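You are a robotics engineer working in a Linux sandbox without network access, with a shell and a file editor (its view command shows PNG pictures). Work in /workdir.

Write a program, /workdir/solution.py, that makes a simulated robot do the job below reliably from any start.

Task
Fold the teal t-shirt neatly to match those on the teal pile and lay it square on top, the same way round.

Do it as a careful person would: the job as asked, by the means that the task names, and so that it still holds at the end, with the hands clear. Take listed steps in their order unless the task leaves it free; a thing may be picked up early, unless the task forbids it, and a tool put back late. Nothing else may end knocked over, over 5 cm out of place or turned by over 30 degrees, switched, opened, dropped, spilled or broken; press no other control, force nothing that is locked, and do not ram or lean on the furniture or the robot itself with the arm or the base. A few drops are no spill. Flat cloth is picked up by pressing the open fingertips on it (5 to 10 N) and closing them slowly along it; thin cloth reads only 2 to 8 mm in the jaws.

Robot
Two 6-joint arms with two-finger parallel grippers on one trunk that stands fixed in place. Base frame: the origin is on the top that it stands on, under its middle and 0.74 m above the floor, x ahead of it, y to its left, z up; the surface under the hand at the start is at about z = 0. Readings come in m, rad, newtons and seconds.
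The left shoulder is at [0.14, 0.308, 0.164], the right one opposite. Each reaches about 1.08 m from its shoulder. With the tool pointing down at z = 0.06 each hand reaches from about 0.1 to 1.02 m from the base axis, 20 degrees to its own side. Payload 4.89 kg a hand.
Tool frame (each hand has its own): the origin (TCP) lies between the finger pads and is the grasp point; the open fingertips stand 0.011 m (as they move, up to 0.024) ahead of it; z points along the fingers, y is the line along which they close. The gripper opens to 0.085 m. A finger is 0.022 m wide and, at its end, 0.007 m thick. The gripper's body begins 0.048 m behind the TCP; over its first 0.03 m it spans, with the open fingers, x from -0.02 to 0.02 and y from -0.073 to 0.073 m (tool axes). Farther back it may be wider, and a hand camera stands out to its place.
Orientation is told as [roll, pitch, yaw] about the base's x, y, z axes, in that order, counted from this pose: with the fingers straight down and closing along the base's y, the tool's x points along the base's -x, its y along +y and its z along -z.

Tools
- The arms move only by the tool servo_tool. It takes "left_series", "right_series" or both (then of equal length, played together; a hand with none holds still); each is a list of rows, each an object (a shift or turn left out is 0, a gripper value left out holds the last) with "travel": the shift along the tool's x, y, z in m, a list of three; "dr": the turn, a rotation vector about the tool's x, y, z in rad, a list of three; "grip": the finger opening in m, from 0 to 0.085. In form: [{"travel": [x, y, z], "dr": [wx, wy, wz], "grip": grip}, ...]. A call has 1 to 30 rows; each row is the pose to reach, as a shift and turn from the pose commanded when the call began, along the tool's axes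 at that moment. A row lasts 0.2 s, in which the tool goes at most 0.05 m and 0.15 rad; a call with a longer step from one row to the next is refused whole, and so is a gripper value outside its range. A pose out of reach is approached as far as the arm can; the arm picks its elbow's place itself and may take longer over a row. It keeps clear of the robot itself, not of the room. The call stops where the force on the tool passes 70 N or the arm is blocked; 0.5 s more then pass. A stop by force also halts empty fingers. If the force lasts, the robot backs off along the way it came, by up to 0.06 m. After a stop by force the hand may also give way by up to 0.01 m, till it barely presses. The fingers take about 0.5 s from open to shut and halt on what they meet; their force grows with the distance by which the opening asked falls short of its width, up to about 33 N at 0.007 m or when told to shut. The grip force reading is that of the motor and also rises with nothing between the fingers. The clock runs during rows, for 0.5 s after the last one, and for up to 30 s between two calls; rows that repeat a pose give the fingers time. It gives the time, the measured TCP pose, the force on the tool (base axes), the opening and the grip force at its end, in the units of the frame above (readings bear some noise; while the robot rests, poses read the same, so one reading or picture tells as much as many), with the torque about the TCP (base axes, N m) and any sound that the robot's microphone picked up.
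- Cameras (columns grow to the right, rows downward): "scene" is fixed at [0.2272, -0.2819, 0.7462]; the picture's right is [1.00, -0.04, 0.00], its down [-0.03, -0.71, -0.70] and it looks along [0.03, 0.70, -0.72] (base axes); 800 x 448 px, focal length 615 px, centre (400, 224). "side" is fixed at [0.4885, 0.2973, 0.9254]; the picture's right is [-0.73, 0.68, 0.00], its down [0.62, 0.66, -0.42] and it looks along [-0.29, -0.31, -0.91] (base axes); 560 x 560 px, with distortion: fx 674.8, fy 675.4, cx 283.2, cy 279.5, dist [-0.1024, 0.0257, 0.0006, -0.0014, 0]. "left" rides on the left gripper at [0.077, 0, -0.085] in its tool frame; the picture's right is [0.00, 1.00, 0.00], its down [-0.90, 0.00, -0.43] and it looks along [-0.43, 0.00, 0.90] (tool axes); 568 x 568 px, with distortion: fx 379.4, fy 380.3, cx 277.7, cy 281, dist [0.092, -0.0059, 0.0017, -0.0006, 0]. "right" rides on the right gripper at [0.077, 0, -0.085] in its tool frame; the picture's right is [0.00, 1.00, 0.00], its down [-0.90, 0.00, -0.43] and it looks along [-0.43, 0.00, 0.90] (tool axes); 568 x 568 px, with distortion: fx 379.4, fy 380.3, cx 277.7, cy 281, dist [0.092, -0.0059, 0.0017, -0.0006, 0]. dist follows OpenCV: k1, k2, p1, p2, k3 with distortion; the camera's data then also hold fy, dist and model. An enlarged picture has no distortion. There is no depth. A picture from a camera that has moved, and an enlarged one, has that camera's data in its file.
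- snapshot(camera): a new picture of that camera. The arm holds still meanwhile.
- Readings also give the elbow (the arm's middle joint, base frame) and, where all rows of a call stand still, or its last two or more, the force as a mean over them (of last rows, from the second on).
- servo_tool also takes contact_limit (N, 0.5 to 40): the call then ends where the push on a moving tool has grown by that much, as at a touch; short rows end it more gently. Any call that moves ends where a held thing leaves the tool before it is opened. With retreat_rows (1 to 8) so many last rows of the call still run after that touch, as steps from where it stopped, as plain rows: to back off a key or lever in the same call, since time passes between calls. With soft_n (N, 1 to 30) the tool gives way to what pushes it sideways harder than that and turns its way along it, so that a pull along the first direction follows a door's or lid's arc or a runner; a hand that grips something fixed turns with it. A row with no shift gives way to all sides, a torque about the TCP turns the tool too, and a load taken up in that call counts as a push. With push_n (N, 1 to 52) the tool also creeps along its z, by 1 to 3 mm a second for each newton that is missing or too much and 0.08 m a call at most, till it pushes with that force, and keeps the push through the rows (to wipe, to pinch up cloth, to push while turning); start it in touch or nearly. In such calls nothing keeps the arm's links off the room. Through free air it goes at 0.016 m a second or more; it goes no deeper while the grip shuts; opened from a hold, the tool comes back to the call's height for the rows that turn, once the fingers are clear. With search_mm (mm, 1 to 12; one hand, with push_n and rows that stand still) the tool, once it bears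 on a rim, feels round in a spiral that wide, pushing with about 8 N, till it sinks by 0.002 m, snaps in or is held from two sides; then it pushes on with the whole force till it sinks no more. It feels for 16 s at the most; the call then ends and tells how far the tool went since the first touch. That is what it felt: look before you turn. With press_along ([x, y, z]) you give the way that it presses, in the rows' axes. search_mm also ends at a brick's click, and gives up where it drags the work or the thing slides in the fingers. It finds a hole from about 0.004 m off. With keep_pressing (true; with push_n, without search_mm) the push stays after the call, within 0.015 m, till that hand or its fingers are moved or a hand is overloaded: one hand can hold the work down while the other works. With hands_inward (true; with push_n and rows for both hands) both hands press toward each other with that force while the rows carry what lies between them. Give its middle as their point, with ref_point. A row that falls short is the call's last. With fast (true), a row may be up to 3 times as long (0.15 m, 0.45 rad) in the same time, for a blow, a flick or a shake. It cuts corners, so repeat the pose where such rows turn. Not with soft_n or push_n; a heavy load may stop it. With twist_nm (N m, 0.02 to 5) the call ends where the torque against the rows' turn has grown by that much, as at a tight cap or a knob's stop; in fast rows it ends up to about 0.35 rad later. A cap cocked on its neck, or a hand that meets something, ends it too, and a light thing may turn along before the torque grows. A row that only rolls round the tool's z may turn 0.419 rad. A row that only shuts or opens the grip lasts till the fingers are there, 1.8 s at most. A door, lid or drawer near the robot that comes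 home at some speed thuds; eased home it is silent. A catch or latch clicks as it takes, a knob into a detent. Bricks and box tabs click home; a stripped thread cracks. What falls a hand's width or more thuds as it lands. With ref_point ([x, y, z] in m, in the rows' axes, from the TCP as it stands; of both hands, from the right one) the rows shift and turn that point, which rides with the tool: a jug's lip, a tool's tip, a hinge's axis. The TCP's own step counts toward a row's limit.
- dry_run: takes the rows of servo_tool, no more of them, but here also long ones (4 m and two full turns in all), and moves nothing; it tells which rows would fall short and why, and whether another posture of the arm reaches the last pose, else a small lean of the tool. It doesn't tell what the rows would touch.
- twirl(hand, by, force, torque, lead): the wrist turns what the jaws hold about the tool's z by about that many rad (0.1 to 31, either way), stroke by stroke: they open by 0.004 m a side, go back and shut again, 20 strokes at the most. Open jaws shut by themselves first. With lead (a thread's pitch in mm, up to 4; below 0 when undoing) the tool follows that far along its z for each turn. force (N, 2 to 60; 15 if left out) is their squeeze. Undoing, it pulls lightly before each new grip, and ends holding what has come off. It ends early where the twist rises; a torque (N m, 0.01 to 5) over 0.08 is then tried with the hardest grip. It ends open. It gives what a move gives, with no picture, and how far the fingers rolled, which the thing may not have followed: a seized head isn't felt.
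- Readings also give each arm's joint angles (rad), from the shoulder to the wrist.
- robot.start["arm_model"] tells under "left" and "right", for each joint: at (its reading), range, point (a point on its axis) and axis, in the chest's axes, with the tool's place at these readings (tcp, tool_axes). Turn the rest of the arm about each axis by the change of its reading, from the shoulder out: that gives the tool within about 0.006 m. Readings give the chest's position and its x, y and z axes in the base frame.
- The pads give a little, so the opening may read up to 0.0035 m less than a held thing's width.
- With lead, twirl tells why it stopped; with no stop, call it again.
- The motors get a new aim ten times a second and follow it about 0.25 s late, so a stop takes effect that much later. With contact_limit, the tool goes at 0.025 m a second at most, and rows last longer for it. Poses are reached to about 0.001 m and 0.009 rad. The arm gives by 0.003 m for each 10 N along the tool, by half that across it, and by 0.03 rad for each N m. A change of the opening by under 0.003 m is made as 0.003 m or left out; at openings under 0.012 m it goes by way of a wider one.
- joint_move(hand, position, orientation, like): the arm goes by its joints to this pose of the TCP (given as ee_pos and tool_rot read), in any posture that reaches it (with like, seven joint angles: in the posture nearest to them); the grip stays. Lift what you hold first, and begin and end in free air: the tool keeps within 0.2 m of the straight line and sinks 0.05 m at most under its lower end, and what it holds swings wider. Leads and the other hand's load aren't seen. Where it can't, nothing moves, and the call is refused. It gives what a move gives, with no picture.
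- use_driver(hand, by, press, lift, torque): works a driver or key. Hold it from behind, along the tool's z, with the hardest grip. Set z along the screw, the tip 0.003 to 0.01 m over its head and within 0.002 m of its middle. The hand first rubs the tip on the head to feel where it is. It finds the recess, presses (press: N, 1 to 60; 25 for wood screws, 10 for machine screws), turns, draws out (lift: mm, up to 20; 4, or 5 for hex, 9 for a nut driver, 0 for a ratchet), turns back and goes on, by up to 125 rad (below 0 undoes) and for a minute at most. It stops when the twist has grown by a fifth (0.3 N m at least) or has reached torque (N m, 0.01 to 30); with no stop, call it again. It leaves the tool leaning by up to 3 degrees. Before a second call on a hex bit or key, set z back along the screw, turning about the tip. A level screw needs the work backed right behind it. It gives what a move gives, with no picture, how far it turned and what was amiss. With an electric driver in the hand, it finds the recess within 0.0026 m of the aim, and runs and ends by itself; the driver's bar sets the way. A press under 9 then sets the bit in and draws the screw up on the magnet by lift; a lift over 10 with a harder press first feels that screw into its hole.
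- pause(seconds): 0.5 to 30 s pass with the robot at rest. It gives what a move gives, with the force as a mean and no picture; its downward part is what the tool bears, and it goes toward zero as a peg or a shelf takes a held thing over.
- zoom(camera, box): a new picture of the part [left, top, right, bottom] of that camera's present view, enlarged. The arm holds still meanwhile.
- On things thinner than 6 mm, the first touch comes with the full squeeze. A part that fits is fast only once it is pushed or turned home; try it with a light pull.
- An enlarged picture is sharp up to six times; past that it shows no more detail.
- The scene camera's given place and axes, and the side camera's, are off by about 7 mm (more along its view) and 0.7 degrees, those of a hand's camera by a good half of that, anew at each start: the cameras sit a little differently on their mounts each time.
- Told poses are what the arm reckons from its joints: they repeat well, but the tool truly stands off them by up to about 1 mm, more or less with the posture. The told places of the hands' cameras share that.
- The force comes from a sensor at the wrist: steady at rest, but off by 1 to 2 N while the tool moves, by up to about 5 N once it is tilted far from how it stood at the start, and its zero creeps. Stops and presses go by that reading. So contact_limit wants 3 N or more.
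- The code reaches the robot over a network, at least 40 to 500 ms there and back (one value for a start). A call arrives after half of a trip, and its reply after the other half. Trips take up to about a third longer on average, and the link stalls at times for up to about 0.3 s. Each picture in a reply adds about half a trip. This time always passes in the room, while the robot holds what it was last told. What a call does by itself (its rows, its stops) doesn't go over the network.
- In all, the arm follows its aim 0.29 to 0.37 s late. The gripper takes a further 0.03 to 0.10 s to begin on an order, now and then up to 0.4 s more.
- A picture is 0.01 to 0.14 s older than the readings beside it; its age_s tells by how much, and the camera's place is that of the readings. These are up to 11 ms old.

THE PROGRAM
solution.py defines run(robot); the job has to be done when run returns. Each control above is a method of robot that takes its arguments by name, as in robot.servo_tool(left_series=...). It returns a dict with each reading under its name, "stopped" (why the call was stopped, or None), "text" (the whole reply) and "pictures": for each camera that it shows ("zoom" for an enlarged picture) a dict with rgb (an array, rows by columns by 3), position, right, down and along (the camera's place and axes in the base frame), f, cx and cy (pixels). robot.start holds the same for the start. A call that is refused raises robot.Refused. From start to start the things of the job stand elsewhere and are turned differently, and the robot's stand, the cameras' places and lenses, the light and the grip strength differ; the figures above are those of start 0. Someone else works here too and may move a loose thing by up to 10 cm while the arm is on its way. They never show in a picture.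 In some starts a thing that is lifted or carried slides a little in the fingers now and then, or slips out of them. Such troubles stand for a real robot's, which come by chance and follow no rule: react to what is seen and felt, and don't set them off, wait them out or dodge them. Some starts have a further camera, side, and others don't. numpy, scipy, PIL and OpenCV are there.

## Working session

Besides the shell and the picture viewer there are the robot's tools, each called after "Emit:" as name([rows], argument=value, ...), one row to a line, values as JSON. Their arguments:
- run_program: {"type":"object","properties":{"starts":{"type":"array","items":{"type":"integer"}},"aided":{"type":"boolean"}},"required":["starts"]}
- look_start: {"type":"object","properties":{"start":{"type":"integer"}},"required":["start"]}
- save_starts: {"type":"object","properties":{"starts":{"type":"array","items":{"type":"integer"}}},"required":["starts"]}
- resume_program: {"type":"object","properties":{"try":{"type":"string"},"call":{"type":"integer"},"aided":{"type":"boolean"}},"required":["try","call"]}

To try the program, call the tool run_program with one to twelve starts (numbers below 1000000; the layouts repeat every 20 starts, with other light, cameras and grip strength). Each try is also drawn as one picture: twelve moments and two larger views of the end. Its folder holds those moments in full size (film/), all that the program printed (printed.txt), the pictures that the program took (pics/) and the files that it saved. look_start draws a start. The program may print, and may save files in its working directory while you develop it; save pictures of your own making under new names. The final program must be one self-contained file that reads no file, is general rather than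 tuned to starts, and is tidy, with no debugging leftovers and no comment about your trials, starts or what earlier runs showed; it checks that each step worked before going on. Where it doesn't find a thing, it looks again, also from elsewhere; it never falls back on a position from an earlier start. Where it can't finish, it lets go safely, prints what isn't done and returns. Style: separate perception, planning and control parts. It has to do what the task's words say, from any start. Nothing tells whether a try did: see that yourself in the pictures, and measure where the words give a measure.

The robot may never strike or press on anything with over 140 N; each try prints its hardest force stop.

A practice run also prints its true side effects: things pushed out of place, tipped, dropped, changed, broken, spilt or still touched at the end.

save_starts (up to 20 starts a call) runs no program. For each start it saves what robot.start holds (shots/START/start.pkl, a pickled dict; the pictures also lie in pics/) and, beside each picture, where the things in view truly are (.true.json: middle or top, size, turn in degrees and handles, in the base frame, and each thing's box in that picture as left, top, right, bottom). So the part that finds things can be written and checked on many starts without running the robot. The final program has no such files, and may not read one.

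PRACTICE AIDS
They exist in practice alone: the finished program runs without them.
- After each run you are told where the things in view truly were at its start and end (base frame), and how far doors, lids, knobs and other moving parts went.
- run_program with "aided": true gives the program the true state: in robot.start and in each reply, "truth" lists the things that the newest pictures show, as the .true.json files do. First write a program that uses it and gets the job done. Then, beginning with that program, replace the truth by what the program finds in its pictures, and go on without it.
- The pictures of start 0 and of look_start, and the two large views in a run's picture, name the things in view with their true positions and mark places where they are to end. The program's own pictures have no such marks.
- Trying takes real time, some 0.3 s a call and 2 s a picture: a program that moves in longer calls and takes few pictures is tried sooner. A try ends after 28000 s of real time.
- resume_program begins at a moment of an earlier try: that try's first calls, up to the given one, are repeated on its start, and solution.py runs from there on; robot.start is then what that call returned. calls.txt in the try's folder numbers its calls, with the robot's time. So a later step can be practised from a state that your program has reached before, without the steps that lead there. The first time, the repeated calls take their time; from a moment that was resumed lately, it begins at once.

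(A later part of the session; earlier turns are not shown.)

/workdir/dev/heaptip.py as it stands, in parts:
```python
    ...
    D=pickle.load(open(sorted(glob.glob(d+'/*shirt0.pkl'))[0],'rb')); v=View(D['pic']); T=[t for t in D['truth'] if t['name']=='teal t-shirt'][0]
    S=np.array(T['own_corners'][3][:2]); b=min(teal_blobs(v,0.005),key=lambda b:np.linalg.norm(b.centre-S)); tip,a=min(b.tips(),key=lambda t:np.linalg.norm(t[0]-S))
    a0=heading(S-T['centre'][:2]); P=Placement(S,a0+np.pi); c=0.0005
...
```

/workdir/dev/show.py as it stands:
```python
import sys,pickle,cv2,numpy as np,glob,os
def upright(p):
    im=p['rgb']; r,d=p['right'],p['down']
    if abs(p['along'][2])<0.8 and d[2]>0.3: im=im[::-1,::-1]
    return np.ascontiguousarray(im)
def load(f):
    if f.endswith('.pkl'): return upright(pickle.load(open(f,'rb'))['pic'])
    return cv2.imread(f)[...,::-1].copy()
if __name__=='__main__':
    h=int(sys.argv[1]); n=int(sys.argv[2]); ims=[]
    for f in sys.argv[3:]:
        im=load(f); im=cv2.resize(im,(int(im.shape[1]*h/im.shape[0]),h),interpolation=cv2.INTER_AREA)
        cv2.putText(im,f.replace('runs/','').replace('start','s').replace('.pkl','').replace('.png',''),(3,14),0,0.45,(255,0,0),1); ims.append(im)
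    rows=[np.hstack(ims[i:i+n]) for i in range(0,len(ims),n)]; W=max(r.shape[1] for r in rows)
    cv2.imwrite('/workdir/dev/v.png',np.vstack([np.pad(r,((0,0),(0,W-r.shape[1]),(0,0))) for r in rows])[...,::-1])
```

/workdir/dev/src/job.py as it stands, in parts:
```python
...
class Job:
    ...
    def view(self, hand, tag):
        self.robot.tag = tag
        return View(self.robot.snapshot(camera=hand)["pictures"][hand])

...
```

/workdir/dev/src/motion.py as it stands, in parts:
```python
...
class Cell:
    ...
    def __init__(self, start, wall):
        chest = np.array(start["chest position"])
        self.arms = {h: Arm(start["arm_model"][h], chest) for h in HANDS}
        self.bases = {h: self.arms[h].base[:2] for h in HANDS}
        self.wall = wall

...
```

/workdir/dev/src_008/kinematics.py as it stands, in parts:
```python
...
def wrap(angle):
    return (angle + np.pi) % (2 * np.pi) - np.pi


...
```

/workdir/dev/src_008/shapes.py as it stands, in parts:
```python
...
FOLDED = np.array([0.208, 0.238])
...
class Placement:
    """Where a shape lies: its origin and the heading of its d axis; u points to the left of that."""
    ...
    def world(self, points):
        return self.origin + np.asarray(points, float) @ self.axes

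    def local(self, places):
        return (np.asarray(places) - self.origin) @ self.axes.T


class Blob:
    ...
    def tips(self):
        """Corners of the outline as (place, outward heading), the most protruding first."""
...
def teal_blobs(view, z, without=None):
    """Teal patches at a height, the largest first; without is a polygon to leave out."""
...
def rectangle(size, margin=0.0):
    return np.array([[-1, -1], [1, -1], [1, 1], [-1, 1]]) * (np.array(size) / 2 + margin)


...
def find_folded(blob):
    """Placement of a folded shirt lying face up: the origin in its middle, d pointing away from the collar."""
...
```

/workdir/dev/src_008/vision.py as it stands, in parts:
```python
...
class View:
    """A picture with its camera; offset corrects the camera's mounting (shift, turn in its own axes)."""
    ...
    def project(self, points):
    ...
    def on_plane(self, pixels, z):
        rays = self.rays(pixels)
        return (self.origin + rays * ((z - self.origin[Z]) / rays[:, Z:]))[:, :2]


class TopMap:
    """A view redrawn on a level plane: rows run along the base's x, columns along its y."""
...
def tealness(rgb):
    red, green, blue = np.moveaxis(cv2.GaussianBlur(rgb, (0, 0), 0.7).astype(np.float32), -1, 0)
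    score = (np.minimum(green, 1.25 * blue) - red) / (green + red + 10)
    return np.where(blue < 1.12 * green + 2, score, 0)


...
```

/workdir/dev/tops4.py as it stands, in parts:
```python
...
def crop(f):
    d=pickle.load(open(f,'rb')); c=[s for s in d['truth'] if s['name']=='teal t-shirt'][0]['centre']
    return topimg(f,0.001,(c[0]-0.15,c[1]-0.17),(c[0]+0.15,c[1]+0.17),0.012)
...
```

View /workdir/dev/m0.png

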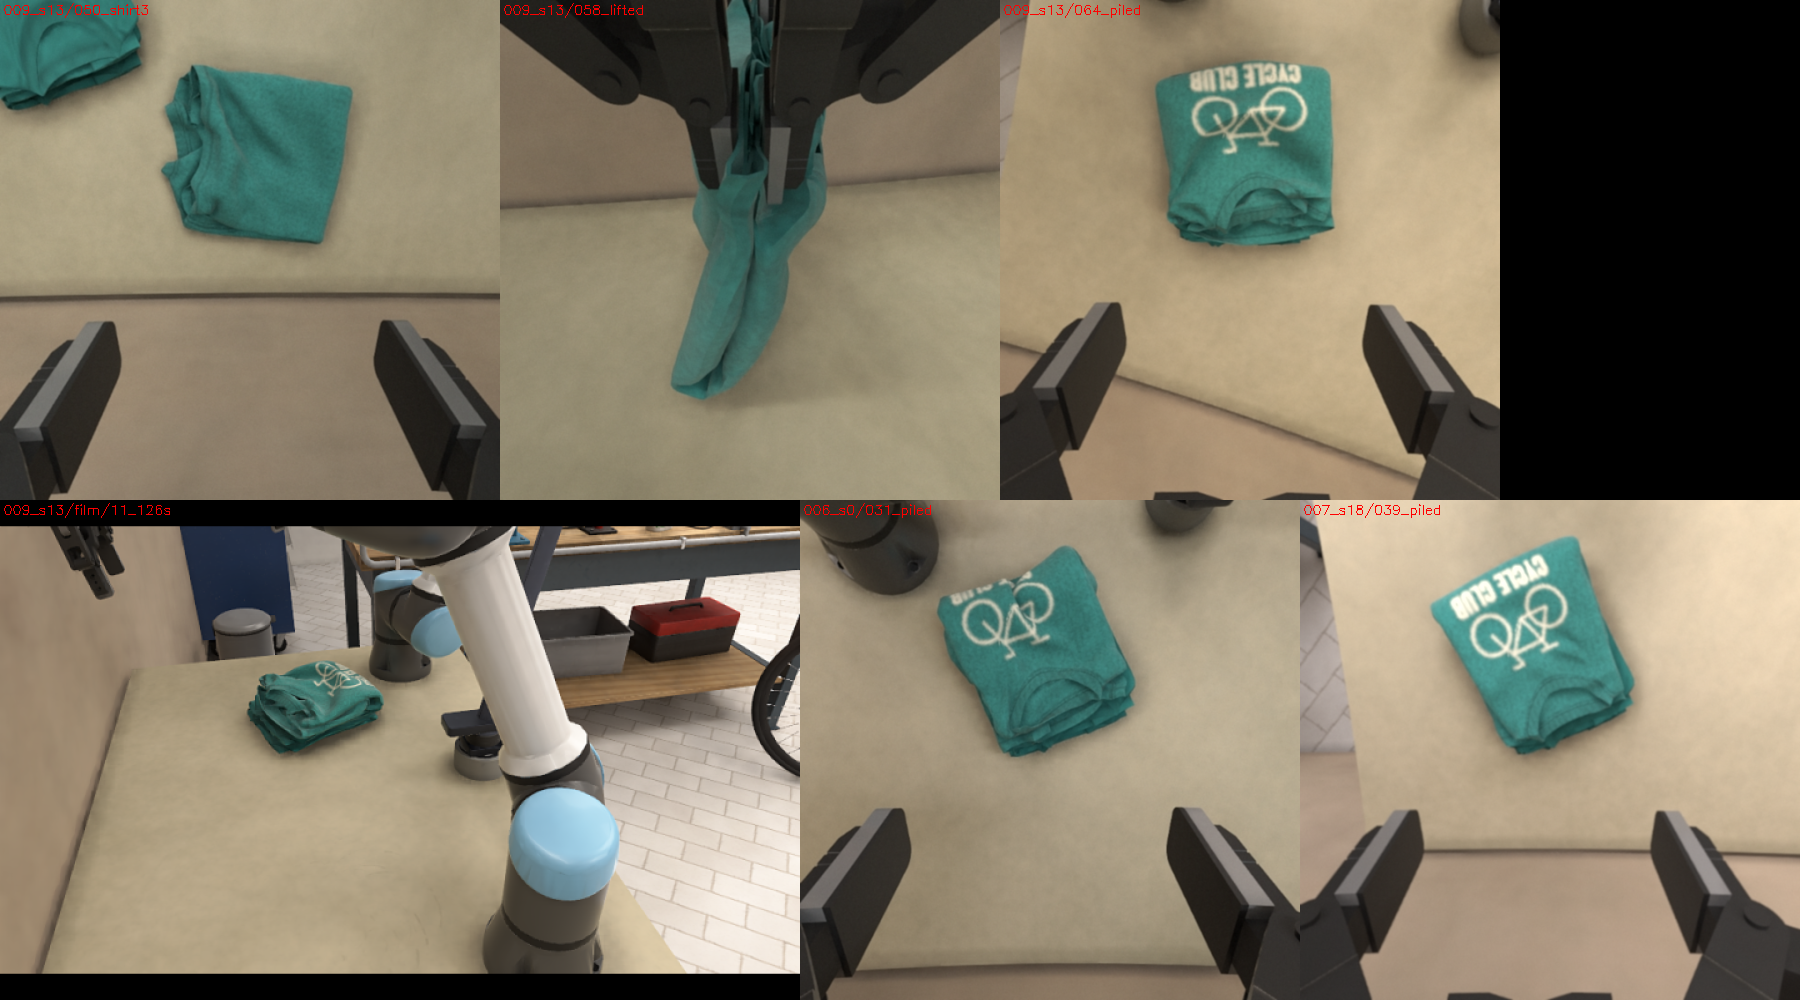

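View /workdir/dev/v.png

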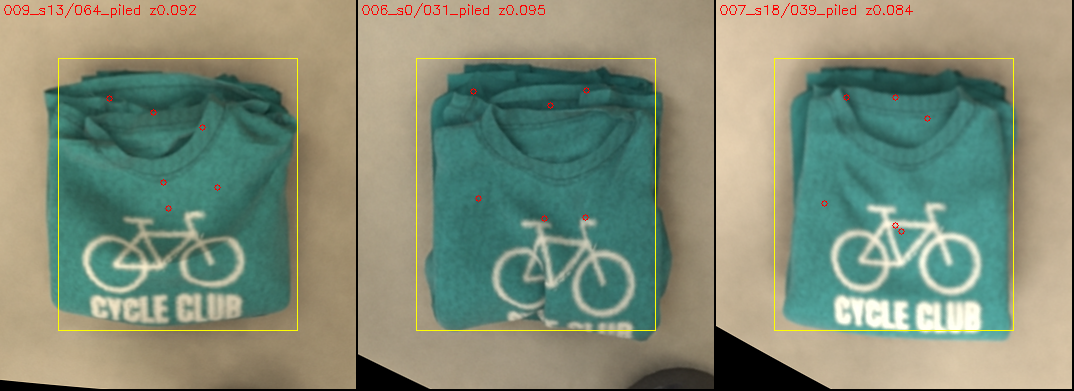

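```bash
cd /workdir; python dev/show.py 300 6 $(for k in 0 1 2 3 4 5 6 7 8 9 13 14; do ls runs/009_start$k/*_pile.pkl | head -1; done) $(for k in 10 11 15 17; do ls runs/008_start$k/*_pile.pkl | head -1; done) shots/12/pics/*right.png shots/16/pics/*right.png 2>&1 | tail -3
```

```text
(no output)
```

View /workdir/dev/v.png

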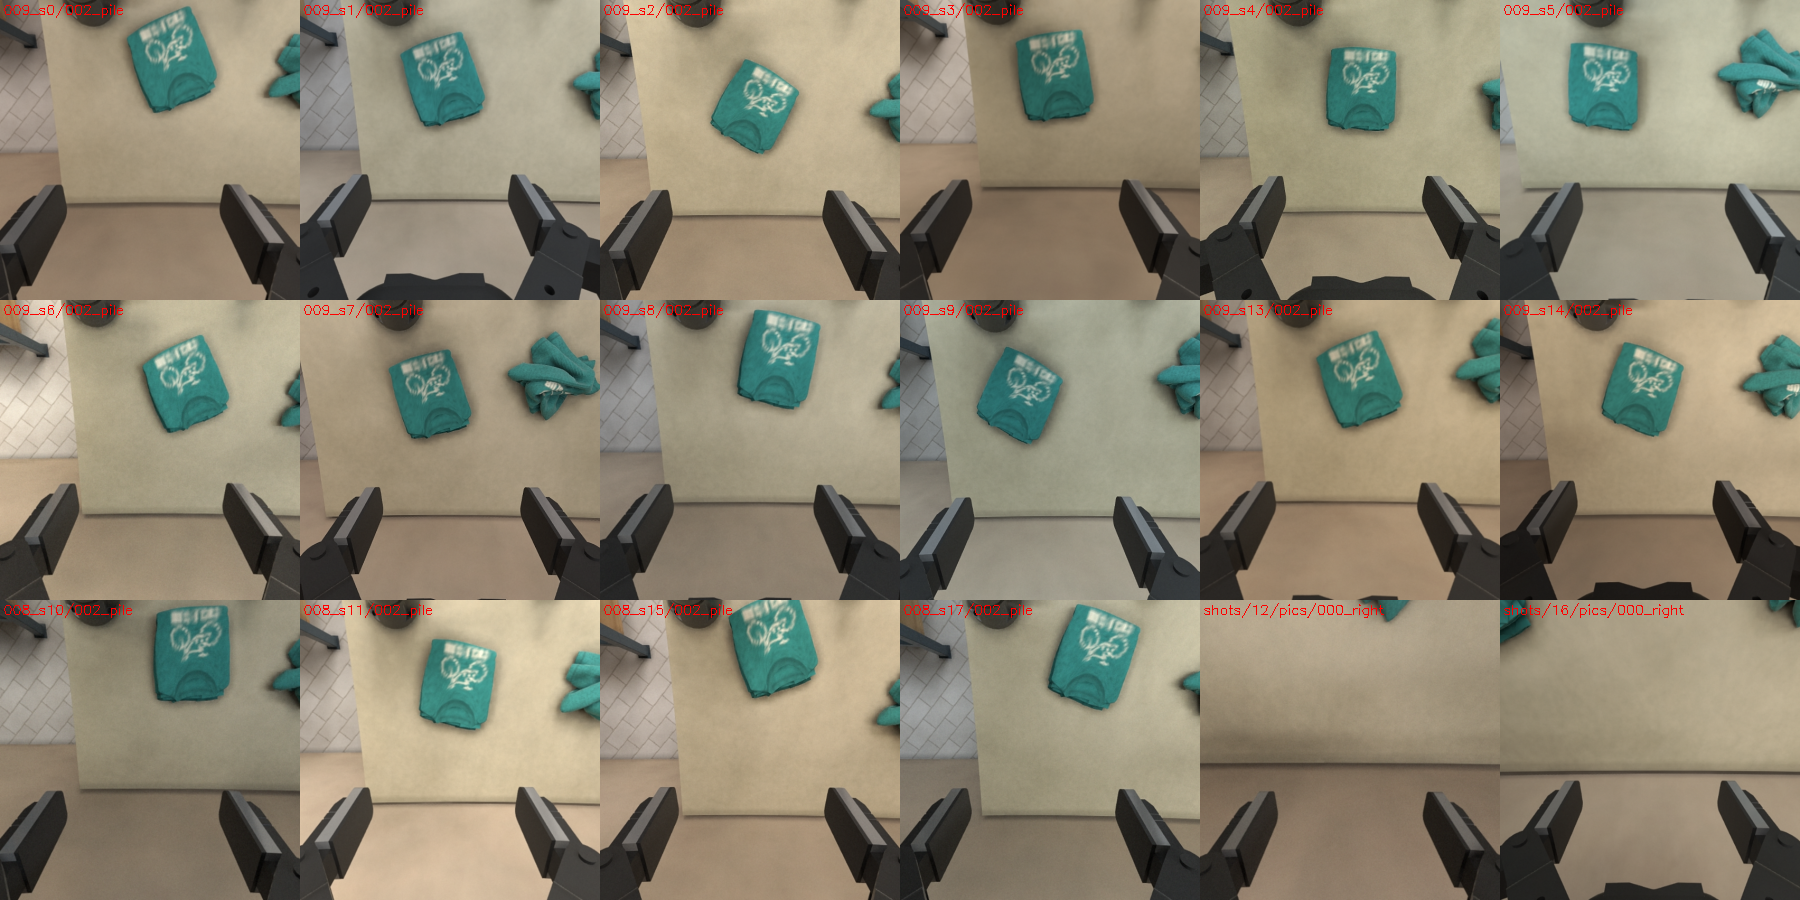

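```bash
cd /workdir; cat > dev/tcal.py <<'EOF'
import sys,pickle,glob,time; sys.path[:0]=['/workdir/dev','/workdir/dev/src']
from shapes import *
def grain(view):
    top=TopMap(view,0.0,(0.1,-0.55),(0.62,0.55),0.002)
    g=np.log(top.rgb.astype(np.float32).mean(-1)+10)
    b=cv2.GaussianBlur(g,(0,0),1.0)-cv2.GaussianBlur(g,(0,0),4)
    ok=ndimage.binary_erosion(top.seen&(np.abs(b)<0.04)&(tealness(top.rgb)<0.08),iterations=5)
    return top,b*ok,ok
if __name__=='__main__':
    ims=[]
    for f in sys.argv[1:]:
        t,b,ok=grain(View(pickle.load(open(f,'rb'))['pic'])); ims.append(np.clip(128+b*8000,0,255).astype(np.uint8)[::-1,::-1])
    cv2.imwrite('/workdir/dev/v.png',np.vstack([np.hstack(ims[i:i+3]) for i in range(0,len(ims),3)]))
EOF
r=runs/009_start13; r2=runs/009_start3; python dev/tcal.py $r/002_pile.pkl $r/003_shirt0.pkl $r/005_aside.pkl $r/019_diag.pkl $r/030_shirt1.pkl $r/050_shirt3.pkl $r2/002_pile.pkl $r2/003_shirt0.pkl $r2/005_aside.pkl
```

```text
(no output)
```

View /workdir/dev/v.png

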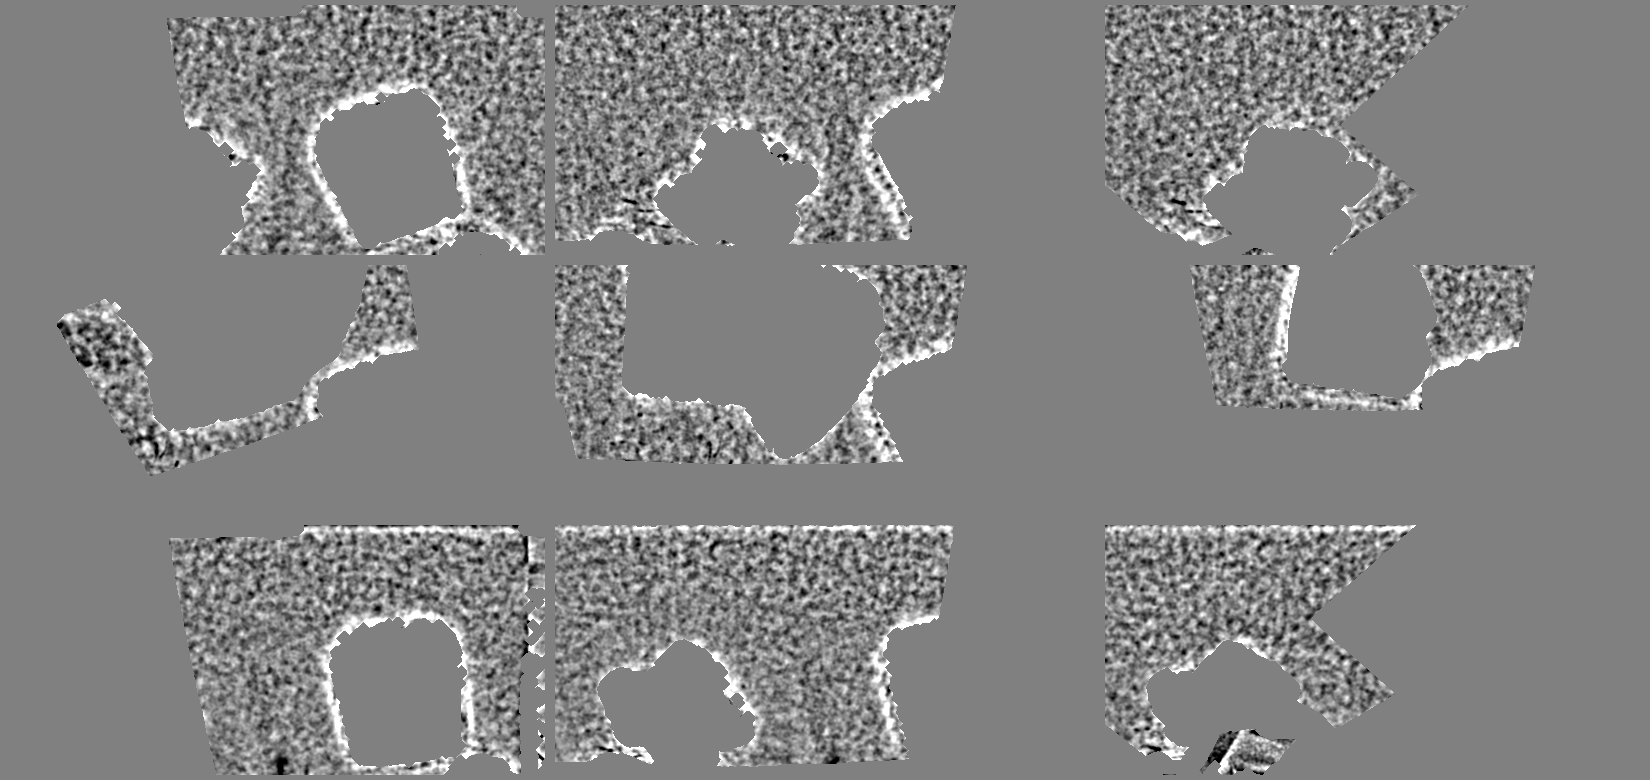

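```bash
cd /workdir; cat > dev/tcal2.py <<'EOF'
import sys,pickle,glob,time,itertools; sys.path[:0]=['/workdir/dev','/workdir/dev/src']
from shapes import *

def grain(view, wall):
    top = TopMap(view, 0.0, (0.1, -0.5), (wall - 0.02, 0.5))
    shade = np.log(top.rgb.astype(np.float32).mean(-1) + 10)
    fine = cv2.GaussianBlur(shade, (0, 0), 0.8) - cv2.GaussianBlur(shade, (0, 0), 2.5)
    bare = ndimage.binary_erosion(top.seen & (np.abs(fine) < 0.04) & (tealness(top.rgb) < 0.08), iterations=7)
    return top, np.clip(fine, -0.012, 0.012) * bare, bare

def twins(first, second, half=16, reach=10):
    (top, a, bare_a), (other, b, bare_b) = first, second
    share = cv2.blur((bare_a & bare_b).astype(np.float32), (2 * half, 2 * half))
    pairs = []; sc=[]
    rim = half + reach
    for i, j in itertools.product(*(range(rim, n - rim, 24) for n in a.shape)):
        if share[i, j] < 0.85: continue
        scores = cv2.matchTemplate(b[i - rim:i + rim, j - rim:j + rim], a[i - half:i + half, j - half:j + half], cv2.TM_CCOEFF_NORMED)
        p, q = np.unravel_index(scores[1:-1, 1:-1].argmax(), np.subtract(scores.shape, 2))
        near = scores[p:p + 3, q:q + 3]
        sc.append(near[1,1])
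        if near[1, 1] > 0.35 and near[1,1]==near.max():
            fine = [(line[2] - line[0]) / (4 * line[1] - 2 * line[0] - 2 * line[2]) for line in (near[:, 1], near[1])]
            place = top.places[i, j] + top.cell * (np.add((p, q), fine) + 1 - reach)
            pairs.append((top.pixels[i, j], other.view.project(np.r_[place, 0])))
    return np.array(pairs).reshape(-1, 2, 2), sc

def calibrate(pics, wall, verbose=False):
    G=[grain(View(p),wall) for _,p in pics]; M=[]
    for a,b in itertools.combinations(range(len(pics)),2):
        m,sc=twins(G[a],G[b])
        if verbose and sc: print(a,b,len(sc),len(m),np.round(np.percentile(sc,[10,50,90]),2))
        if len(m): M.append((a,b,m))
    spread=np.tile([0.003]*3+[0.005]*3,2)
    def err(x):
        V=[View(p,(x*spread).reshape(2,6)[h]) for h,p in pics]
        return np.concatenate([((V[a].on_plane(m[:,0],0)-V[b].on_plane(m[:,1],0))/0.001).ravel() for a,b,m in M]+[x])
    r=optimize.least_squares(err,np.zeros(12),loss='soft_l1'); r=optimize.least_squares(err,r.x,loss='cauchy')
    e0=np.abs(err(np.zeros(12))[:-12]); e=np.abs(r.fun[:-12])
    cov=np.linalg.inv(r.jac.T@r.jac)
    print('n',len(e)//2,'before',np.round(np.percentile(e0,[50,90]),2),'after',np.round(np.percentile(e,[50,90]),2),np.round(r.x*spread*1000,1).tolist(),'sd',np.round(np.sqrt(np.diag(cov))*spread*1000,1).tolist())
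    return (r.x*spread).reshape(2,6)
def hand(d):
    r=d['reading']; return int(np.argmin([np.linalg.norm(np.array(d['pic']['position'])-r[h+'_ee_pos']) for h in HANDS]))
if __name__=='__main__':
    for run in sys.argv[1:]:
        D=[pickle.load(open(f,'rb')) for f in sorted(glob.glob(run+'/*.pkl')) if any(t in f for t in('002_pile','shirt0','aside','near','tail','diag'))][:9]
        t=time.time(); print(run); off=calibrate([(hand(d),d['pic']) for d in D],0.63,len(sys.argv)<3)
        d=D[0]; out=[]
        for o in (np.zeros(6),off[1]):
            p=[q for q in (find_folded(b) for b in teal_blobs(View(d['pic'],o),0.035)) if q][0]
            T=[t for t in d['truth'] if t['name'].startswith('folded') and t['centre'][2]>0.02][0]
            out.append(np.round(Placement(T['centre'][:2],np.radians(T['yaw']-90)).local(p.origin)*1000,1).tolist()+[round(np.degrees(wrap(p.angle+np.pi/2))-T['yaw'],1)])
        d=D[1]; S=np.array([t for t in d['truth'] if t['name']=='teal t-shirt'][0]['own_corners'][3][:2])
        for o in (np.zeros(6),off[0]):
            b=teal_blobs(View(d['pic'],o),0.005,p.world(rectangle(FOLDED,.015)))[0]; tip,a=min(b.tips(),key=lambda t:np.linalg.norm(t[0]-S))
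            out.append(np.round(Placement(S,a).local(tip)*1000,1).tolist())
        print('   pile err',out[0],'->',out[1],' tip',out[2],'->',out[3],'%.1fs'%(time.time()-t))
EOF
python dev/tcal2.py runs/009_start13; python dev/tcal2.py runs/009_start*
```

```text
runs/009_start13
0 1 38 38 [0.44 0.51 0.59]
0 2 16 16 [0.45 0.5  0.6 ]
0 4 7 4 [0.08 0.37 0.48]
0 5 5 5 [0.53 0.63 0.67]
0 8 1 0 [0.29 0.29 0.29]
1 2 49 47 [0.39 0.47 0.56]
1 3 4 3 [0.34 0.42 0.51]
1 4 25 22 [0.33 0.44 0.52]
1 5 10 7 [0.31 0.43 0.62]
1 6 2 2 [0.44 0.48 0.52]
1 7 2 1 [0.17 0.27 0.37]
2 3 4 4 [0.44 0.5  0.56]
2 4 23 20 [0.34 0.46 0.6 ]
2 5 7 6 [0.35 0.43 0.46]
2 6 2 2 [0.42 0.48 0.55]
2 7 2 1 [0.23 0.34 0.45]
3 7 1 0 [0.26 0.26 0.26]
4 5 6 6 [0.39 0.44 0.48]
4 6 2 2 [0.42 0.44 0.47]
5 6 4 4 [0.47 0.49 0.54]
5 8 1 0 [0.28 0.28 0.28]
n 190 before [1.51 6.91] after [0.53 1.28] [3.7, -2.2, 2.7, -3.5, -0.4, 4.1, -1.2, 3.6, -1.1, -0.2, -2.9, -6.8] sd [0.9, 1.0, 0.5, 1.2, 1.4, 1.3, 0.8, 1.2, 0.8, 2.7, 1.3, 1.2]
runs/009_start0
n 135 before [2.91 6.79] after [0.32 0.85] [0.5, 0.9, 2.9, -4.9, 0.0, -6.0, 1.6, 1.8, 8.0, 1.4, 5.4, 2.4] sd [0.6, 0.7, 0.6, 0.9, 0.9, 1.2, 0.5, 0.6, 0.5, 1.2, 0.9, 1.1]Traceback (most recent call last):
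  File "/workdir/dev/tcal2.py", line 52, in <module>
    T=[t for t in d['truth'] if t['name'].startswith('folded') and t['centre'][2]>0.02][0]
      ~~~~~~~~~~~~~~~~~~~~~~~~~~~~~~~~~~~~~~~~~~~~~~~~~~~~~~~~~~~~~~~~~~~~~~~~~~~~~~~~~^^^
IndexError: list index out of range
Traceback (most recent call last):
  File "/workdir/dev/tcal2.py", line 52, in <module>
    T=[t for t in d['truth'] if t['name'].startswith('folded') and t['centre'][2]>0.02][0]
      ~~~~~~~~~~~~~~~~~~~~~~~~~~~~~~~~~~~~~~~~~~~~~~~~~~~~~~~~~~~~~~~~~~~~~~~~~~~~~~~~~^^^
IndexError: list index out of range
```

```bash
cd /workdir; python - <<'EOF'
import pickle,glob
for f in sorted(glob.glob('runs/009_start13/*.pkl'))[:3]+['runs/009_start13/064_piled.pkl']:
    d=pickle.load(open(f,'rb')); print(f,[{k:v for k,v in t.items() if k not in('box','corners','own_corners')} for t in d['truth']])
EOF
cat shots/13/pics/*.true.json | head -c 3000
```

```text
runs/009_start13/002_pile.pkl [{'name': 'teal t-shirt', 'centre': [0.238, 0.17, 0.026], 'top_z': 0.08, 'lies_open': 0.2, 'neck': [0.275, 0.212, 0.002]}]
runs/009_start13/003_shirt0.pkl [{'name': 'teal t-shirt', 'centre': [0.238, 0.17, 0.026], 'top_z': 0.08, 'lies_open': 0.2, 'neck': [0.275, 0.212, 0.002]}]
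runs/009_start13/005_aside.pkl [{'name': 'teal t-shirt', 'centre': [0.238, 0.17, 0.026], 'top_z': 0.08, 'lies_open': 0.2, 'neck': [0.275, 0.212, 0.002]}, {'name': 'folded teal t-shirt', 'centre': [0.281, -0.236, 0.031], 'size': [0.215, 0.244, 0.021], 'yaw': -66.0, 'tilt': 0, 'foot_top_z': [0.021, 0.041]}, {'name': 'folded teal t-shirt', 'centre': [0.294, -0.238, 0.01], 'size': [0.215, 0.244, 0.021], 'yaw': -69.0, 'tilt': 0, 'foot_top_z': [-0.002, 0.022]}]
runs/009_start13/064_piled.pkl [{'name': 'teal t-shirt', 'centre': [0.266, -0.234, 0.058], 'top_z': 0.092, 'lies_open': 0.26, 'neck': [0.339, -0.186, 0.059]}, {'name': 'folded teal t-shirt', 'centre': [0.281, -0.236, 0.031], 'size': [0.215, 0.244, 0.021], 'yaw': -66.0, 'tilt': 0, 'foot_top_z': [0.021, 0.041]}, {'name': 'folded teal t-shirt', 'centre': [0.294, -0.238, 0.01], 'size': [0.215, 0.244, 0.021], 'yaw': -69.0, 'tilt': 0, 'foot_top_z': [-0.002, 0.022]}]
{"time_s": 0.0, "things": [{"name": "teal t-shirt", "centre": [0.238, 0.17, 0.026], "corners": [[0.211, 0.317, 0.008], [0.118, 0.124, 0.005], [0.259, 0.037, 0.03], [0.349, 0.215, 0.003]], "top_z": 0.08, "own_corners": [[0.186, 0.141, 0.006], [0.208, 0.19, 0.002], [0.252, 0.137, 0.001], [0.223, 0.315, 0.007]], "lies_open": 0.2, "neck": [0.275, 0.212, 0.002]}, {"name": "folded teal t-shirt", "centre": [0.281, -0.236, 0.031], "size": [0.215, 0.244, 0.021], "yaw": -66.0, "tilt": 0, "foot_top_z": [0.021, 0.041]}, {"name": "folded teal t-shirt", "centre": [0.294, -0.238, 0.01], "size": [0.215, 0.244, 0.021], "yaw": -69.0, "tilt": 0, "foot_top_z": [-0.002, 0.022]}]}{"time_s": 0.0, "things": [{"name": "teal t-shirt", "centre": [0.238, 0.17, 0.026], "corners": [[0.211, 0.317, 0.008], [0.118, 0.124, 0.005], [0.259, 0.037, 0.03], [0.349, 0.215, 0.003]], "top_z": 0.08, "own_corners":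 [[0.186, 0.141, 0.006], [0.208, 0.19, 0.002], [0.252, 0.137, 0.001], [0.223, 0.315, 0.007]], "lies_open": 0.2, "neck": [0.275, 0.212, 0.002], "box": [467, -23, 581, 22]}, {"name": "folded teal t-shirt", "centre": [0.281, -0.236, 0.031], "size": [0.215, 0.244, 0.021], "yaw": -66.0, "tilt": 0, "foot_top_z": [0.021, 0.041], "box": [-27, -23, 131, 103]}, {"name": "folded teal t-shirt", "centre": [0.294, -0.238, 0.01], "size": [0.215, 0.244, 0.021], "yaw": -69.0, "tilt": 0, "foot_top_z": [-0.002, 0.022], "box": [-27, -23, 136, 114]}]}{"time_s": 0.0, "things": [{"name": "teal t-shirt", "centre": [0.238, 0.17, 0.026], "corners": [[0.211, 0.317, 0.008], [0.118, 0.124, 0.005], [0.259, 0.037, 0.03], [0.349, 0.215, 0.003]], "top_z": 0.08, "own_corners": [[0.186, 0.141, 0.006], [0.208, 0.19, 0.002], [0.252, 0.137, 0.001], [0.223, 0.315, 0.007]], "lies_open": 0.2, "neck": [0.275, 0.212, 0.002], "box": [302, 257, 440, 387]}, {"name": "folded teal t-shirt", "centre": [0.281, -0.236, 0.031], "size": [0.215, 0.244, 0.021], "yaw": -66.0, "tilt": 0, "foot_top_z": [0.021, 0.041], "box": [249, 144, 382, 220]}, {"name": "folded teal t-shirt", "centre": [0.294, -0.238, 0.01], "size": [0.215, 0.244, 0.021], "yaw": -69.0, "tilt": 0, "foot_top_z": [-0.002, 0.022], "box": [247, 182, 378, 228]}]}{"time_s": 0.0, "things": [{"name": "teal t-shirt", "centre": [0.238, 0.17, 0.026], "corners": [[0.211, 0.317, 0.008], [0.118, 0.124, 0.005], [0.259, 0.037, 0.03], [0.349, 0.215, 0.003]], "top_z": 0.08, "own_corners": [[0.186, 0.141, 0.006], [0.208, 0.19, 0.002], [0.252, 0.137, 0.001], [0.223, 0.315, 0.007]], "lies_open": 0.2, "neck": [0.275, 0.212, 0.002], "box": [237, 288, 341, 373]}, {"name": "folded teal t-shirt", "centre": [0.281, -0.236, 0.031], "size": [0.215, 0.244, 0.021], "yaw": -66.0, "tilt": 0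, "foot_top_z": [0.021, 0.041], "box": [384, 216, 494, 324]}, {"name": "folded teal t-shirt", "centre": [0.294, -0.238, 0.01], "size": [0.215, 0.244, 0.021], "yaw": -69.0, "tilt": 0, "foot_top_z": [-0.002, 0.022], "box": [382, 216, 444, 321]}]}
```

```bash
cd /workdir; cat > dev/truth.py <<'EOF'
import json,glob,pickle
def piles(k):
    out={}
    for f in glob.glob(f'/workdir/shots/{k%20}/pics/*.true.json'):
        for t in json.load(open(f))['things']:
            if t['name'].startswith('folded'): out[t['centre'][2]]=t
    return [out[z] for z in sorted(out,reverse=True)]
if __name__=='__main__':
    for k in range(20): print(k,[(t['centre'],t['yaw']) for t in piles(k)])
EOF
python dev/truth.py
python - <<'EOF'
s=open('/workdir/dev/tcal2.py').read()
s=s.replace("T=[t for t in d['truth'] if t['name'].startswith('folded') and t['centre'][2]>0.02][0]","from fake import PILES; x,y,a=PILES[int(run.split('start')[1])%20]; T={'centre':(x,y),'yaw':a}")
open('/workdir/dev/tcal2.py','w').write(s)
EOF
python dev/tcal2.py runs/009_start*
```

```text
0 [([0.231, -0.193, 0.031], -65.0), ([0.244, -0.195, 0.01], -68.0)]
1 [([0.285, -0.275, 0.031], -70.0)]
2 [([0.359, -0.25, 0.031], -118.0), ([0.364, -0.257, 0.01], -121.0)]
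3 []
4 [([0.31, -0.231, 0.031], -91.0), ([0.32, -0.241, 0.01], -94.0)]
5 []
6 [([0.297, -0.156, 0.031], -64.0), ([0.309, -0.158, 0.01], -66.0)]
7 [([0.317, -0.326, 0.031], -72.0)]
8 []
9 []
10 []
11 [([0.292, -0.238, 0.031], -99.0)]
12 []
13 [([0.281, -0.236, 0.031], -66.0), ([0.294, -0.238, 0.01], -69.0)]
14 []
15 []
16 []
17 [([0.22, -0.141, 0.031], -107.0), ([0.227, -0.152, 0.01], -109.0)]
18 [([0.422, -0.403, 0.031], -62.0)]
19 [([0.267, -0.168, 0.031], -83.0), ([0.281, -0.17, 0.01], -86.0)]
runs/009_start0
n 135 before [2.91 6.79] after [0.32 0.85] [0.5, 0.9, 2.9, -4.9, 0.0, -6.0, 1.6, 1.8, 8.0, 1.4, 5.4, 2.4] sd [0.6, 0.7, 0.6, 0.9, 0.9, 1.2, 0.5, 0.6, 0.5, 1.2, 0.9, 1.1]
   pile err [5.1, 2.2, np.float64(-2.8)] -> [2.5, -2.9, np.float64(-2.6)]  tip [17.2, 5.5] -> [11.9, 1.9] 0.9s
runs/009_start1
n 151 before [ 3.8  11.74] after [0.25 0.63] [1.7, 0.8, 7.3, 2.6, -3.6, 5.5, 4.6, 8.2, -4.1, 1.6, 7.1, -0.2] sd [0.8, 0.8, 0.4, 1.1, 1.2, 0.9, 0.6, 1.0, 0.6, 1.9, 1.0, 0.9]
   pile err [5.5, 7.1, np.float64(-1.6)] -> [-1.2, -1.0, np.float64(-1.6)]  tip [14.5, 2.8] -> [10.2, 1.7] 0.8s
runs/009_start13
n 190 before [1.51 6.91] after [0.53 1.28] [3.7, -2.2, 2.7, -3.5, -0.4, 4.1, -1.2, 3.6, -1.1, -0.2, -2.9, -6.8] sd [0.9, 1.0, 0.5, 1.2, 1.4, 1.3, 0.8, 1.2, 0.8, 2.7, 1.3, 1.2]
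   pile err [-4.0, -3.9, np.float64(-3.4)] -> [1.1, -4.9, np.float64(-3.1)]  tip [15.0, -1.0] -> [13.0, 3.0] 0.8s
runs/009_start14
n 66 before [2.75 4.98] after [0.46 1.16] [-0.1, -1.3, -0.8, -3.8, 2.4, -4.9, 1.8, 0.3, -6.4, 3.6, -2.2, 2.9] sd [1.5, 1.6, 0.9, 2.3, 2.1, 1.9, 1.1, 1.5, 0.9, 3.2, 1.8, 1.5]
   pile err [-0.9, -4.7, np.float64(-1.6)] -> [-0.9, -0.8, np.float64(-2.4)]  tip [6.1, -0.4] -> [8.0, -0.6] 0.8s
runs/009_start2
n 45 before [2.59 5.43] after [0.57 1.46] [-0.9, 0.4, -0.8, -0.9, 3.0, 0.4, 0.9, -1.3, 5.5, 2.0, -1.3, -1.9] sd [1.7, 1.8, 0.9, 2.6, 2.5, 1.8, 1.1, 1.5, 0.7, 2.9, 1.4, 1.6]
   pile err [2.7, 0.1, np.float64(0.4)] -> [1.0, 1.6, np.float64(-2.5)]  tip [6.7, -2.1] -> [7.3, -0.0] 0.7s
runs/009_start3
n 99 before [3.86 5.49] after [0.24 0.56] [0.2, 1.9, -1.8, -4.0, 0.7, -0.3, 0.5, 1.9, 0.6, -8.9, -7.0, -0.1] sd [1.7, 1.7, 2.3, 2.2, 2.0, 2.7, 2.6, 2.6, 2.6, 3.5, 3.0, 2.9]
   pile err [-2.9, 3.9, np.float64(-2.2)] -> [1.8, -3.4, np.float64(-2.9)]  tip [18.4, -0.3] -> [8.6, 0.6] 0.4s
runs/009_start4
n 43 before [2.27 7.11] after [0.33 1.03] [-0.8, -1.4, 7.2, -5.1, 6.3, -3.6, -3.1, 0.4, -5.8, -4.9, -1.7, -0.3] sd [1.6, 1.8, 1.0, 2.7, 2.5, 2.0, 1.4, 1.6, 0.9, 3.0, 1.7, 1.5]
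   pile err [0.0, 1.0, np.float64(1.0)] -> [5.0, -1.1, np.float64(1.0)]  tip [15.2, -1.3] -> [11.7, 0.2] 0.8s
runs/009_start5
n 174 before [2.22 5.57] after [0.35 0.93] [2.9, 0.8, 1.9, 2.6, -5.1, 4.5, -3.9, 0.3, -0.6, -5.4, -0.5, -4.5] sd [0.9, 0.8, 0.5, 1.2, 1.3, 1.4, 0.7, 0.8, 0.6, 2.0, 1.0, 1.1]
   pile err [-4.2, 3.8, np.float64(-1.2)] -> [1.3, -1.0, np.float64(-0.1)]  tip [10.1, -1.4] -> [8.2, -1.2] 0.8s
runs/009_start6
n 61 before [0.98 2.05] after [0.42 1.22] [-0.4, 3.1, -4.0, 2.6, 2.1, -0.3, -0.8, 0.9, 1.0, 0.7, 0.8, 1.7] sd [1.0, 1.2, 0.8, 1.3, 1.2, 1.8, 0.8, 0.7, 0.7, 1.6, 1.6, 1.7]
   pile err [4.5, 0.4, np.float64(0.6)] -> [4.9, -0.5, np.float64(0.6)]  tip [12.6, -0.0] -> [7.8, 1.7] 0.7s
runs/009_start7
n 224 before [3.09 7.74] after [0.29 0.76] [-0.1, 2.3, -0.7, -3.9, -4.8, -5.6, -2.4, 1.0, -3.3, 7.6, -0.1, 0.9] sd [0.8, 0.8, 0.5, 1.2, 1.1, 1.1, 0.5, 0.7, 0.5, 1.6, 0.9, 1.0]
   pile err [-2.6, -7.2, np.float64(-2.1)] -> [-1.9, -2.0, np.float64(-2.1)]  tip [15.5, 3.1] -> [10.2, 1.3] 0.8s
runs/009_start8
n 31 before [2.49 6.51] after [0.39 1.37] [-4.1, -0.1, 2.0, -1.8, -2.2, -0.5, 3.0, -0.3, -2.8, 0.1, -3.1, -6.5] sd [2.8, 2.0, 1.8, 3.1, 3.9, 3.4, 1.2, 1.0, 0.7, 2.8, 2.3, 2.4]
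   pile err [0.3, -9.5, np.float64(-10.1)] -> [0.4, -7.4, np.float64(-9.7)]  tip [9.7, 10.7] -> [13.3, 4.4] 0.6s
runs/009_start9
n 199 before [ 3.82 11.92] after [0.35 1.04] [-1.3, 5.8, -5.5, 0.1, 5.4, 4.5, 1.8, -8.2, -4.3, -0.1, 0.9, 2.9] sd [0.7, 0.9, 0.5, 1.0, 1.1, 1.4, 1.1, 1.2, 1.1, 2.7, 1.9, 1.3]
   pile err [-0.3, -11.1, np.float64(-0.8)] -> [1.7, -1.8, np.float64(-0.6)]  tip [11.4, -7.0] -> [6.9, -1.5] 0.6s
```

```bash
cd /workdir; tail -18 runs/009_start8/log.txt | cut -c1-330; cat dev/calib.py dev/fitcal.py dev/dbg.py; tail -12 runs/009_start5/log.txt | cut -c1-330
```

```text
[52 dry_r] 2s every row is in reach
[53 servo] 3s n10 sim 4.0 t=104.1 l [0.42,-0.062,0.13] [0.1,-0.3,0.0] F[0.1,0.1,-0.8] o0.0732 r [0.582,-0.061,0.127] [0.1,0.1,-0.0] F[-0.7,0.1,0.3] o0.0728
[54 snaps] 2s near {centre: [0.509,0.044,0.013],top_z: 0.045,own_corners: [[0.441,-0.049,0.024],[0.565,-0.043,0.014],[0.494,-0.026,0.009],[0.55,-0.014,0.015]],lies_open: 0.3,neck: [0.485,-0.086,0.002]}
  # mismatch left 0.006
[55 snaps] 2s near {centre: [0.509,0.044,0.013],top_z: 0.045,own_corners: [[0.441,-0.049,0.024],[0.565,-0.043,0.014],[0.494,-0.026,0.009],[0.55,-0.014,0.015]],lies_open: 0.3,neck: [0.485,-0.086,0.002]}
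  # mismatch right 0.0
[56 servo] 26s n4 sim 1.8 t=105.9 l [0.42,-0.061,0.024] [0.1,-0.3,0.0] F[0.2,0.1,0.3] o0.0732 r [0.582,-0.062,0.021] [0.1,0.1,-0.0] F[-0.5,0.3,0.9] o0.0728
[57 servo] 153s n11 sim 2.9 t=108.8 l [0.418,-0.032,0.031] [0.3,-0.3,-0.0] F[-0.4,-0.8,7.3] o0.0092 r [0.583,-0.031,0.03] [0.3,0.1,-0.0] F[-1.3,-0.2,8.1] o0.008
[58 servo] 185s n10 sim 2.8 t=111.6 l [0.413,0.129,0.246] [0.0,-0.3,0.0] F[2.1,-0.2,-1.7] o0.008 r [0.585,0.128,0.245] [0.0,0.0,-0.0] F[-1.3,0.5,-0.3] o0.0072
[59 snaps] 7s lifted {centre: [0.505,0.134,0.14],top_z: 0.249,own_corners: [[0.433,0.13,0.245],[0.571,0.13,0.232],[0.497,0.136,0.209],[0.542,0.139,0.2]],lies_open: 0.08,neck: [0.482,0.119,0.234]}
[60 snaps] 10s lifted {centre: [0.505,0.128,0.14],top_z: 0.249,own_corners: [[0.433,0.13,0.245],[0.571,0.13,0.232],[0.497,0.135,0.209],[0.542,0.139,0.199]],lies_open: 0.08,neck: [0.482,0.119,0.234]}
[61 servo] 206s n15 sim 3.9 t=115.5 l [0.134,-0.071,0.264] [-0.4,-0.3,-1.8] F[0.2,-0.7,2.0] o0.008 r [0.098,-0.238,0.263] [-0.4,0.0,-1.8] F[-1.0,2.4,-0.7] o0.0072
[62 servo] 66s n10 sim 1.1 t=116.6 l [0.2,-0.084,0.212] [-0.4,-0.3,-1.8] F[-0.6,-2.7,1.9] o0.008 r [0.142,-0.248,0.226] [-0.4,0.0,-1.8] F[0.1,3.8,0.1] o0.0072
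     !! right hand out of reach, approached as far as the arm can: row 2 (row 2: the arm would meet the robot's body; short by 0.029 m and 0.052 rad)
  # SETBACK left hand fell short
ABORT too many setbacks
[63 snaps] 15s fail {centre: [0.147,-0.165,0.121],top_z: 0.233,own_corners: [[0.195,-0.103,0.21],[0.143,-0.232,0.215],[0.164,-0.165,0.178],[0.147,-0.202,0.163]],lies_open: 0.13,neck: [0.165,-0.145,0.209]}
[64 snaps] 15s fail {centre: [0.147,-0.165,0.121],top_z: 0.233,own_corners: [[0.195,-0.103,0.21],[0.143,-0.232,0.215],[0.164,-0.165,0.178],[0.147,-0.202,0.163]],lies_open: 0.13,neck: [0.165,-0.145,0.209]}
"""asks dry_run about near-contact postures"""
from motion import *
import pickle
def calib(j,robot,n=40):
    rng=np.random.default_rng(robot.k); cell=j.planner.cell; out=[]
    T=[([.53,.42,.06,0,0,0,.05],[.38,.42,.06,0,-.4,0,.05]),([.58,.43,.05,0,-.3,0,0],[.27,.33,.1,0,.3,.65,.05]),([.42,-.09,.05,0,-.2,0,.06],[.57,-.09,.05,0,.1,0,.06]),
       ([.16,-.24,.27,-.6,-.3,-1.4,0],[.18,-.39,.27,-.6,.2,-1.4,0]),([.5,.4,.6,0,-.7,0,.085],[.22,.33,.03,0,0,1.7,.05]),([.53,.3,.2,0,0,0,.0],[.38,.3,.2,0,-.3,3.1,.0])]
    while len(out)<n:
        P={h:(np.array(p,float)+rng.normal(size=7)*[.025,.025,.02,.15,.2,.15,0])[None] for h,p in zip(HANDS,T[rng.integers(len(T))])}
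        M={h:cell.margins(h,P[h],np.zeros(1)) for h in HANDS}; a,b=M['left'][1],M['right'][1]
        if min(cell.arms[h].solve(P[h])[1][0] for h in HANDS)<0.1: continue
        g=min(cell.between(a,b)[0],cell.between(b,a)[0])
        if not -0.03<g<0.02: continue
        args={}
        for h,s in zip(HANDS,(1,-1)):
            now=j.driver.poses[h]; R0=tool_axes(now[3:6]); rows=[]
            for off in ((0.05,0.2*s,0.05),(0,0,0)):
                rows.append(dict(travel=((P[h][0,:3]+off-now[:3])@R0).tolist(),dr=Rotation.from_matrix(R0.T@tool_axes(P[h][0,3:6])).as_rotvec().tolist(),grip=float(P[h][0,6])))
            args[h+'_series']=rows
        try: t=robot.r.dry_run(**args)['text']
        except Exception as e: t='EXC '+str(e)
        out.append((P,g,t))
    pickle.dump(out,open('calib.pk','wb'))
import sys,pickle,glob,re; sys.path[:0]=['/workdir/dev/src']
from motion import *
import collections
R=[r for f in sorted(glob.glob('/workdir/runs/*/calib.pk')) for r in pickle.load(open(f,'rb'))]
st=pickle.load(open('/workdir/shots/0/start.pkl','rb')); cell=Cell(st,2.0)
G=[];Yb=[]
for P,g,t in R:
    ok=t.startswith('every'); 
    if not ok and ('other arm' not in t or 'row 1' in t): continue
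    a,b=(cell.arms[h].solve(P[h])[2][:,0] for h in HANDS)
    G.append(segment_gaps(a[0][:,None],a[1][:,None],b[0][None],b[1][None])-Arm.RADII[:,None]-Arm.RADII); Yb.append(ok)
G=np.array(G);Yb=np.array(Yb); G[:,:4,:4]=1; print(len(G),Yb.mean())
if __name__=='__main__':
    pair=collections.defaultdict(list)
    for g,y in zip(G,Yb):
        i,j=np.unravel_index(g.argmin(),g.shape); pair[tuple(sorted((int(i),int(j))))].append((round(g.min()*1000),y))
    for k,v in sorted(pair.items()): print(k,'ok',sorted(int(a) for a,y in v if y)[:9],'n%d'%sum(y for a,y in v),' bad',sorted(int(a) for a,y in v if not y)[-9:],'n%d'%sum(not y for a,y in v))
from motion import *
def explain(cell,plan,lim=0.012,out=print):
    P={h:np.vstack([p.poses[h] for p in plan.pieces]) for h in HANDS}
    E={h:cell.arms[h].solve(P[h]) for h in HANDS}
    for h,o in(HANDS,HANDS[::-1]):
        room,ends=cell.margins(h,P[h],np.zeros(len(P[h]))); b=cell.between(ends,E[o][2]); rad=Arm.RADII
        worst=np.minimum(room,b); bad=np.where(worst<lim)[0]
        for grp in np.split(bad,np.where(np.diff(bad)>1)[0]+1):
            if not len(grp): continue
            i=grp[worst[grp].argmin()]
            g=segment_gaps(ends[0,i,4:,None],ends[1,i,4:,None],E[o][2][0,i,None],E[o][2][1,i,None])-rad[4:,None]-rad-cell.KEEP_OUT
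            a,c=np.unravel_index(g.argmin(),g.shape)
            out('      why',h,'%d-%d/%d'%(grp[0],grp[-1],len(room)),np.round(P[h][i],2),'room %.3f slack %.2f wall %.3f between %.3f (%d,%d)'%(room[i],E[h][1][i],(cell.wall-ends[:,i,:,0].max(0)-rad).min(),b[i],a+4,c),np.round(E[h][0][i],2))
[43 servo] 11s n7 sim 8.9 t=114.2 l [0.288,0.334,0.132] [0.0,0.2,-1.5] F[0.6,0.3,0.4] o0.0507 r [0.202,0.062,0.129] [-0.0,0.0,1.4] F[0.2,-0.1,0.0] o0.0503
[44 snaps] 3s near {centre: [0.425,0.124,0.007],top_z: 0.038,own_corners: [[0.516,0.355,0.007],[0.293,0.357,0.005],[0.204,0.045,0.003],[0.423,-0.003,0.005]],lies_open: 0.7,neck: [0.431,-0.079,0.002]}
  # mismatch left 0.0
[45 snaps] 2s near {centre: [0.425,0.124,0.007],top_z: 0.038,own_corners: [[0.516,0.355,0.007],[0.293,0.357,0.005],[0.204,0.045,0.003],[0.423,-0.003,0.005]],lies_open: 0.7,neck: [0.431,-0.079,0.002]}
  # mismatch right 0.0
[46 servo] 21s n4 sim 2.5 t=116.7 l [0.288,0.33,0.026] [0.0,0.4,-1.5] F[1.5,0.4,0.4] o0.0507 r [0.202,0.062,0.023] [-0.0,0.0,1.4] F[0.0,-0.2,0.4] o0.0503
[47 servo] 61s n11 sim 2.5 t=119.2 l [0.3,0.329,0.028] [0.1,0.4,-1.5] F[1.3,0.7,4.9] o0.0024 r [0.213,0.06,0.026] [-0.1,0.0,1.4] F[1.0,-0.3,2.6] o0.0054
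     !! STOP stopped in row 9 (left hand): the force on the tool passed its limit at 70 N (the readings are from after the stop); the commanded pose is now the measured one
  # SETBACK stopped in row 9 (left hand): the force on the tool passed its limit at 70 N (the readings are from after the stop); the commanded pose is now the measured one
ABORT too many setbacks
[48 snaps] 10s fail {centre: [0.423,0.125,0.007],top_z: 0.038,own_corners: [[0.527,0.359,0.007],[0.299,0.352,0.008],[0.206,0.045,0.009],[0.423,-0.003,0.005]],lies_open: 0.7,neck: [0.431,-0.079,0.002]}
[49 snaps] 15s fail {centre: [0.422,0.125,0.007],top_z: 0.038,own_corners: [[0.527,0.359,0.007],[0.299,0.352,0.008],[0.21,0.044,0.009],[0.423,-0.003,0.005]],lies_open: 0.7,neck: [0.431,-0.079,0.002]}
```

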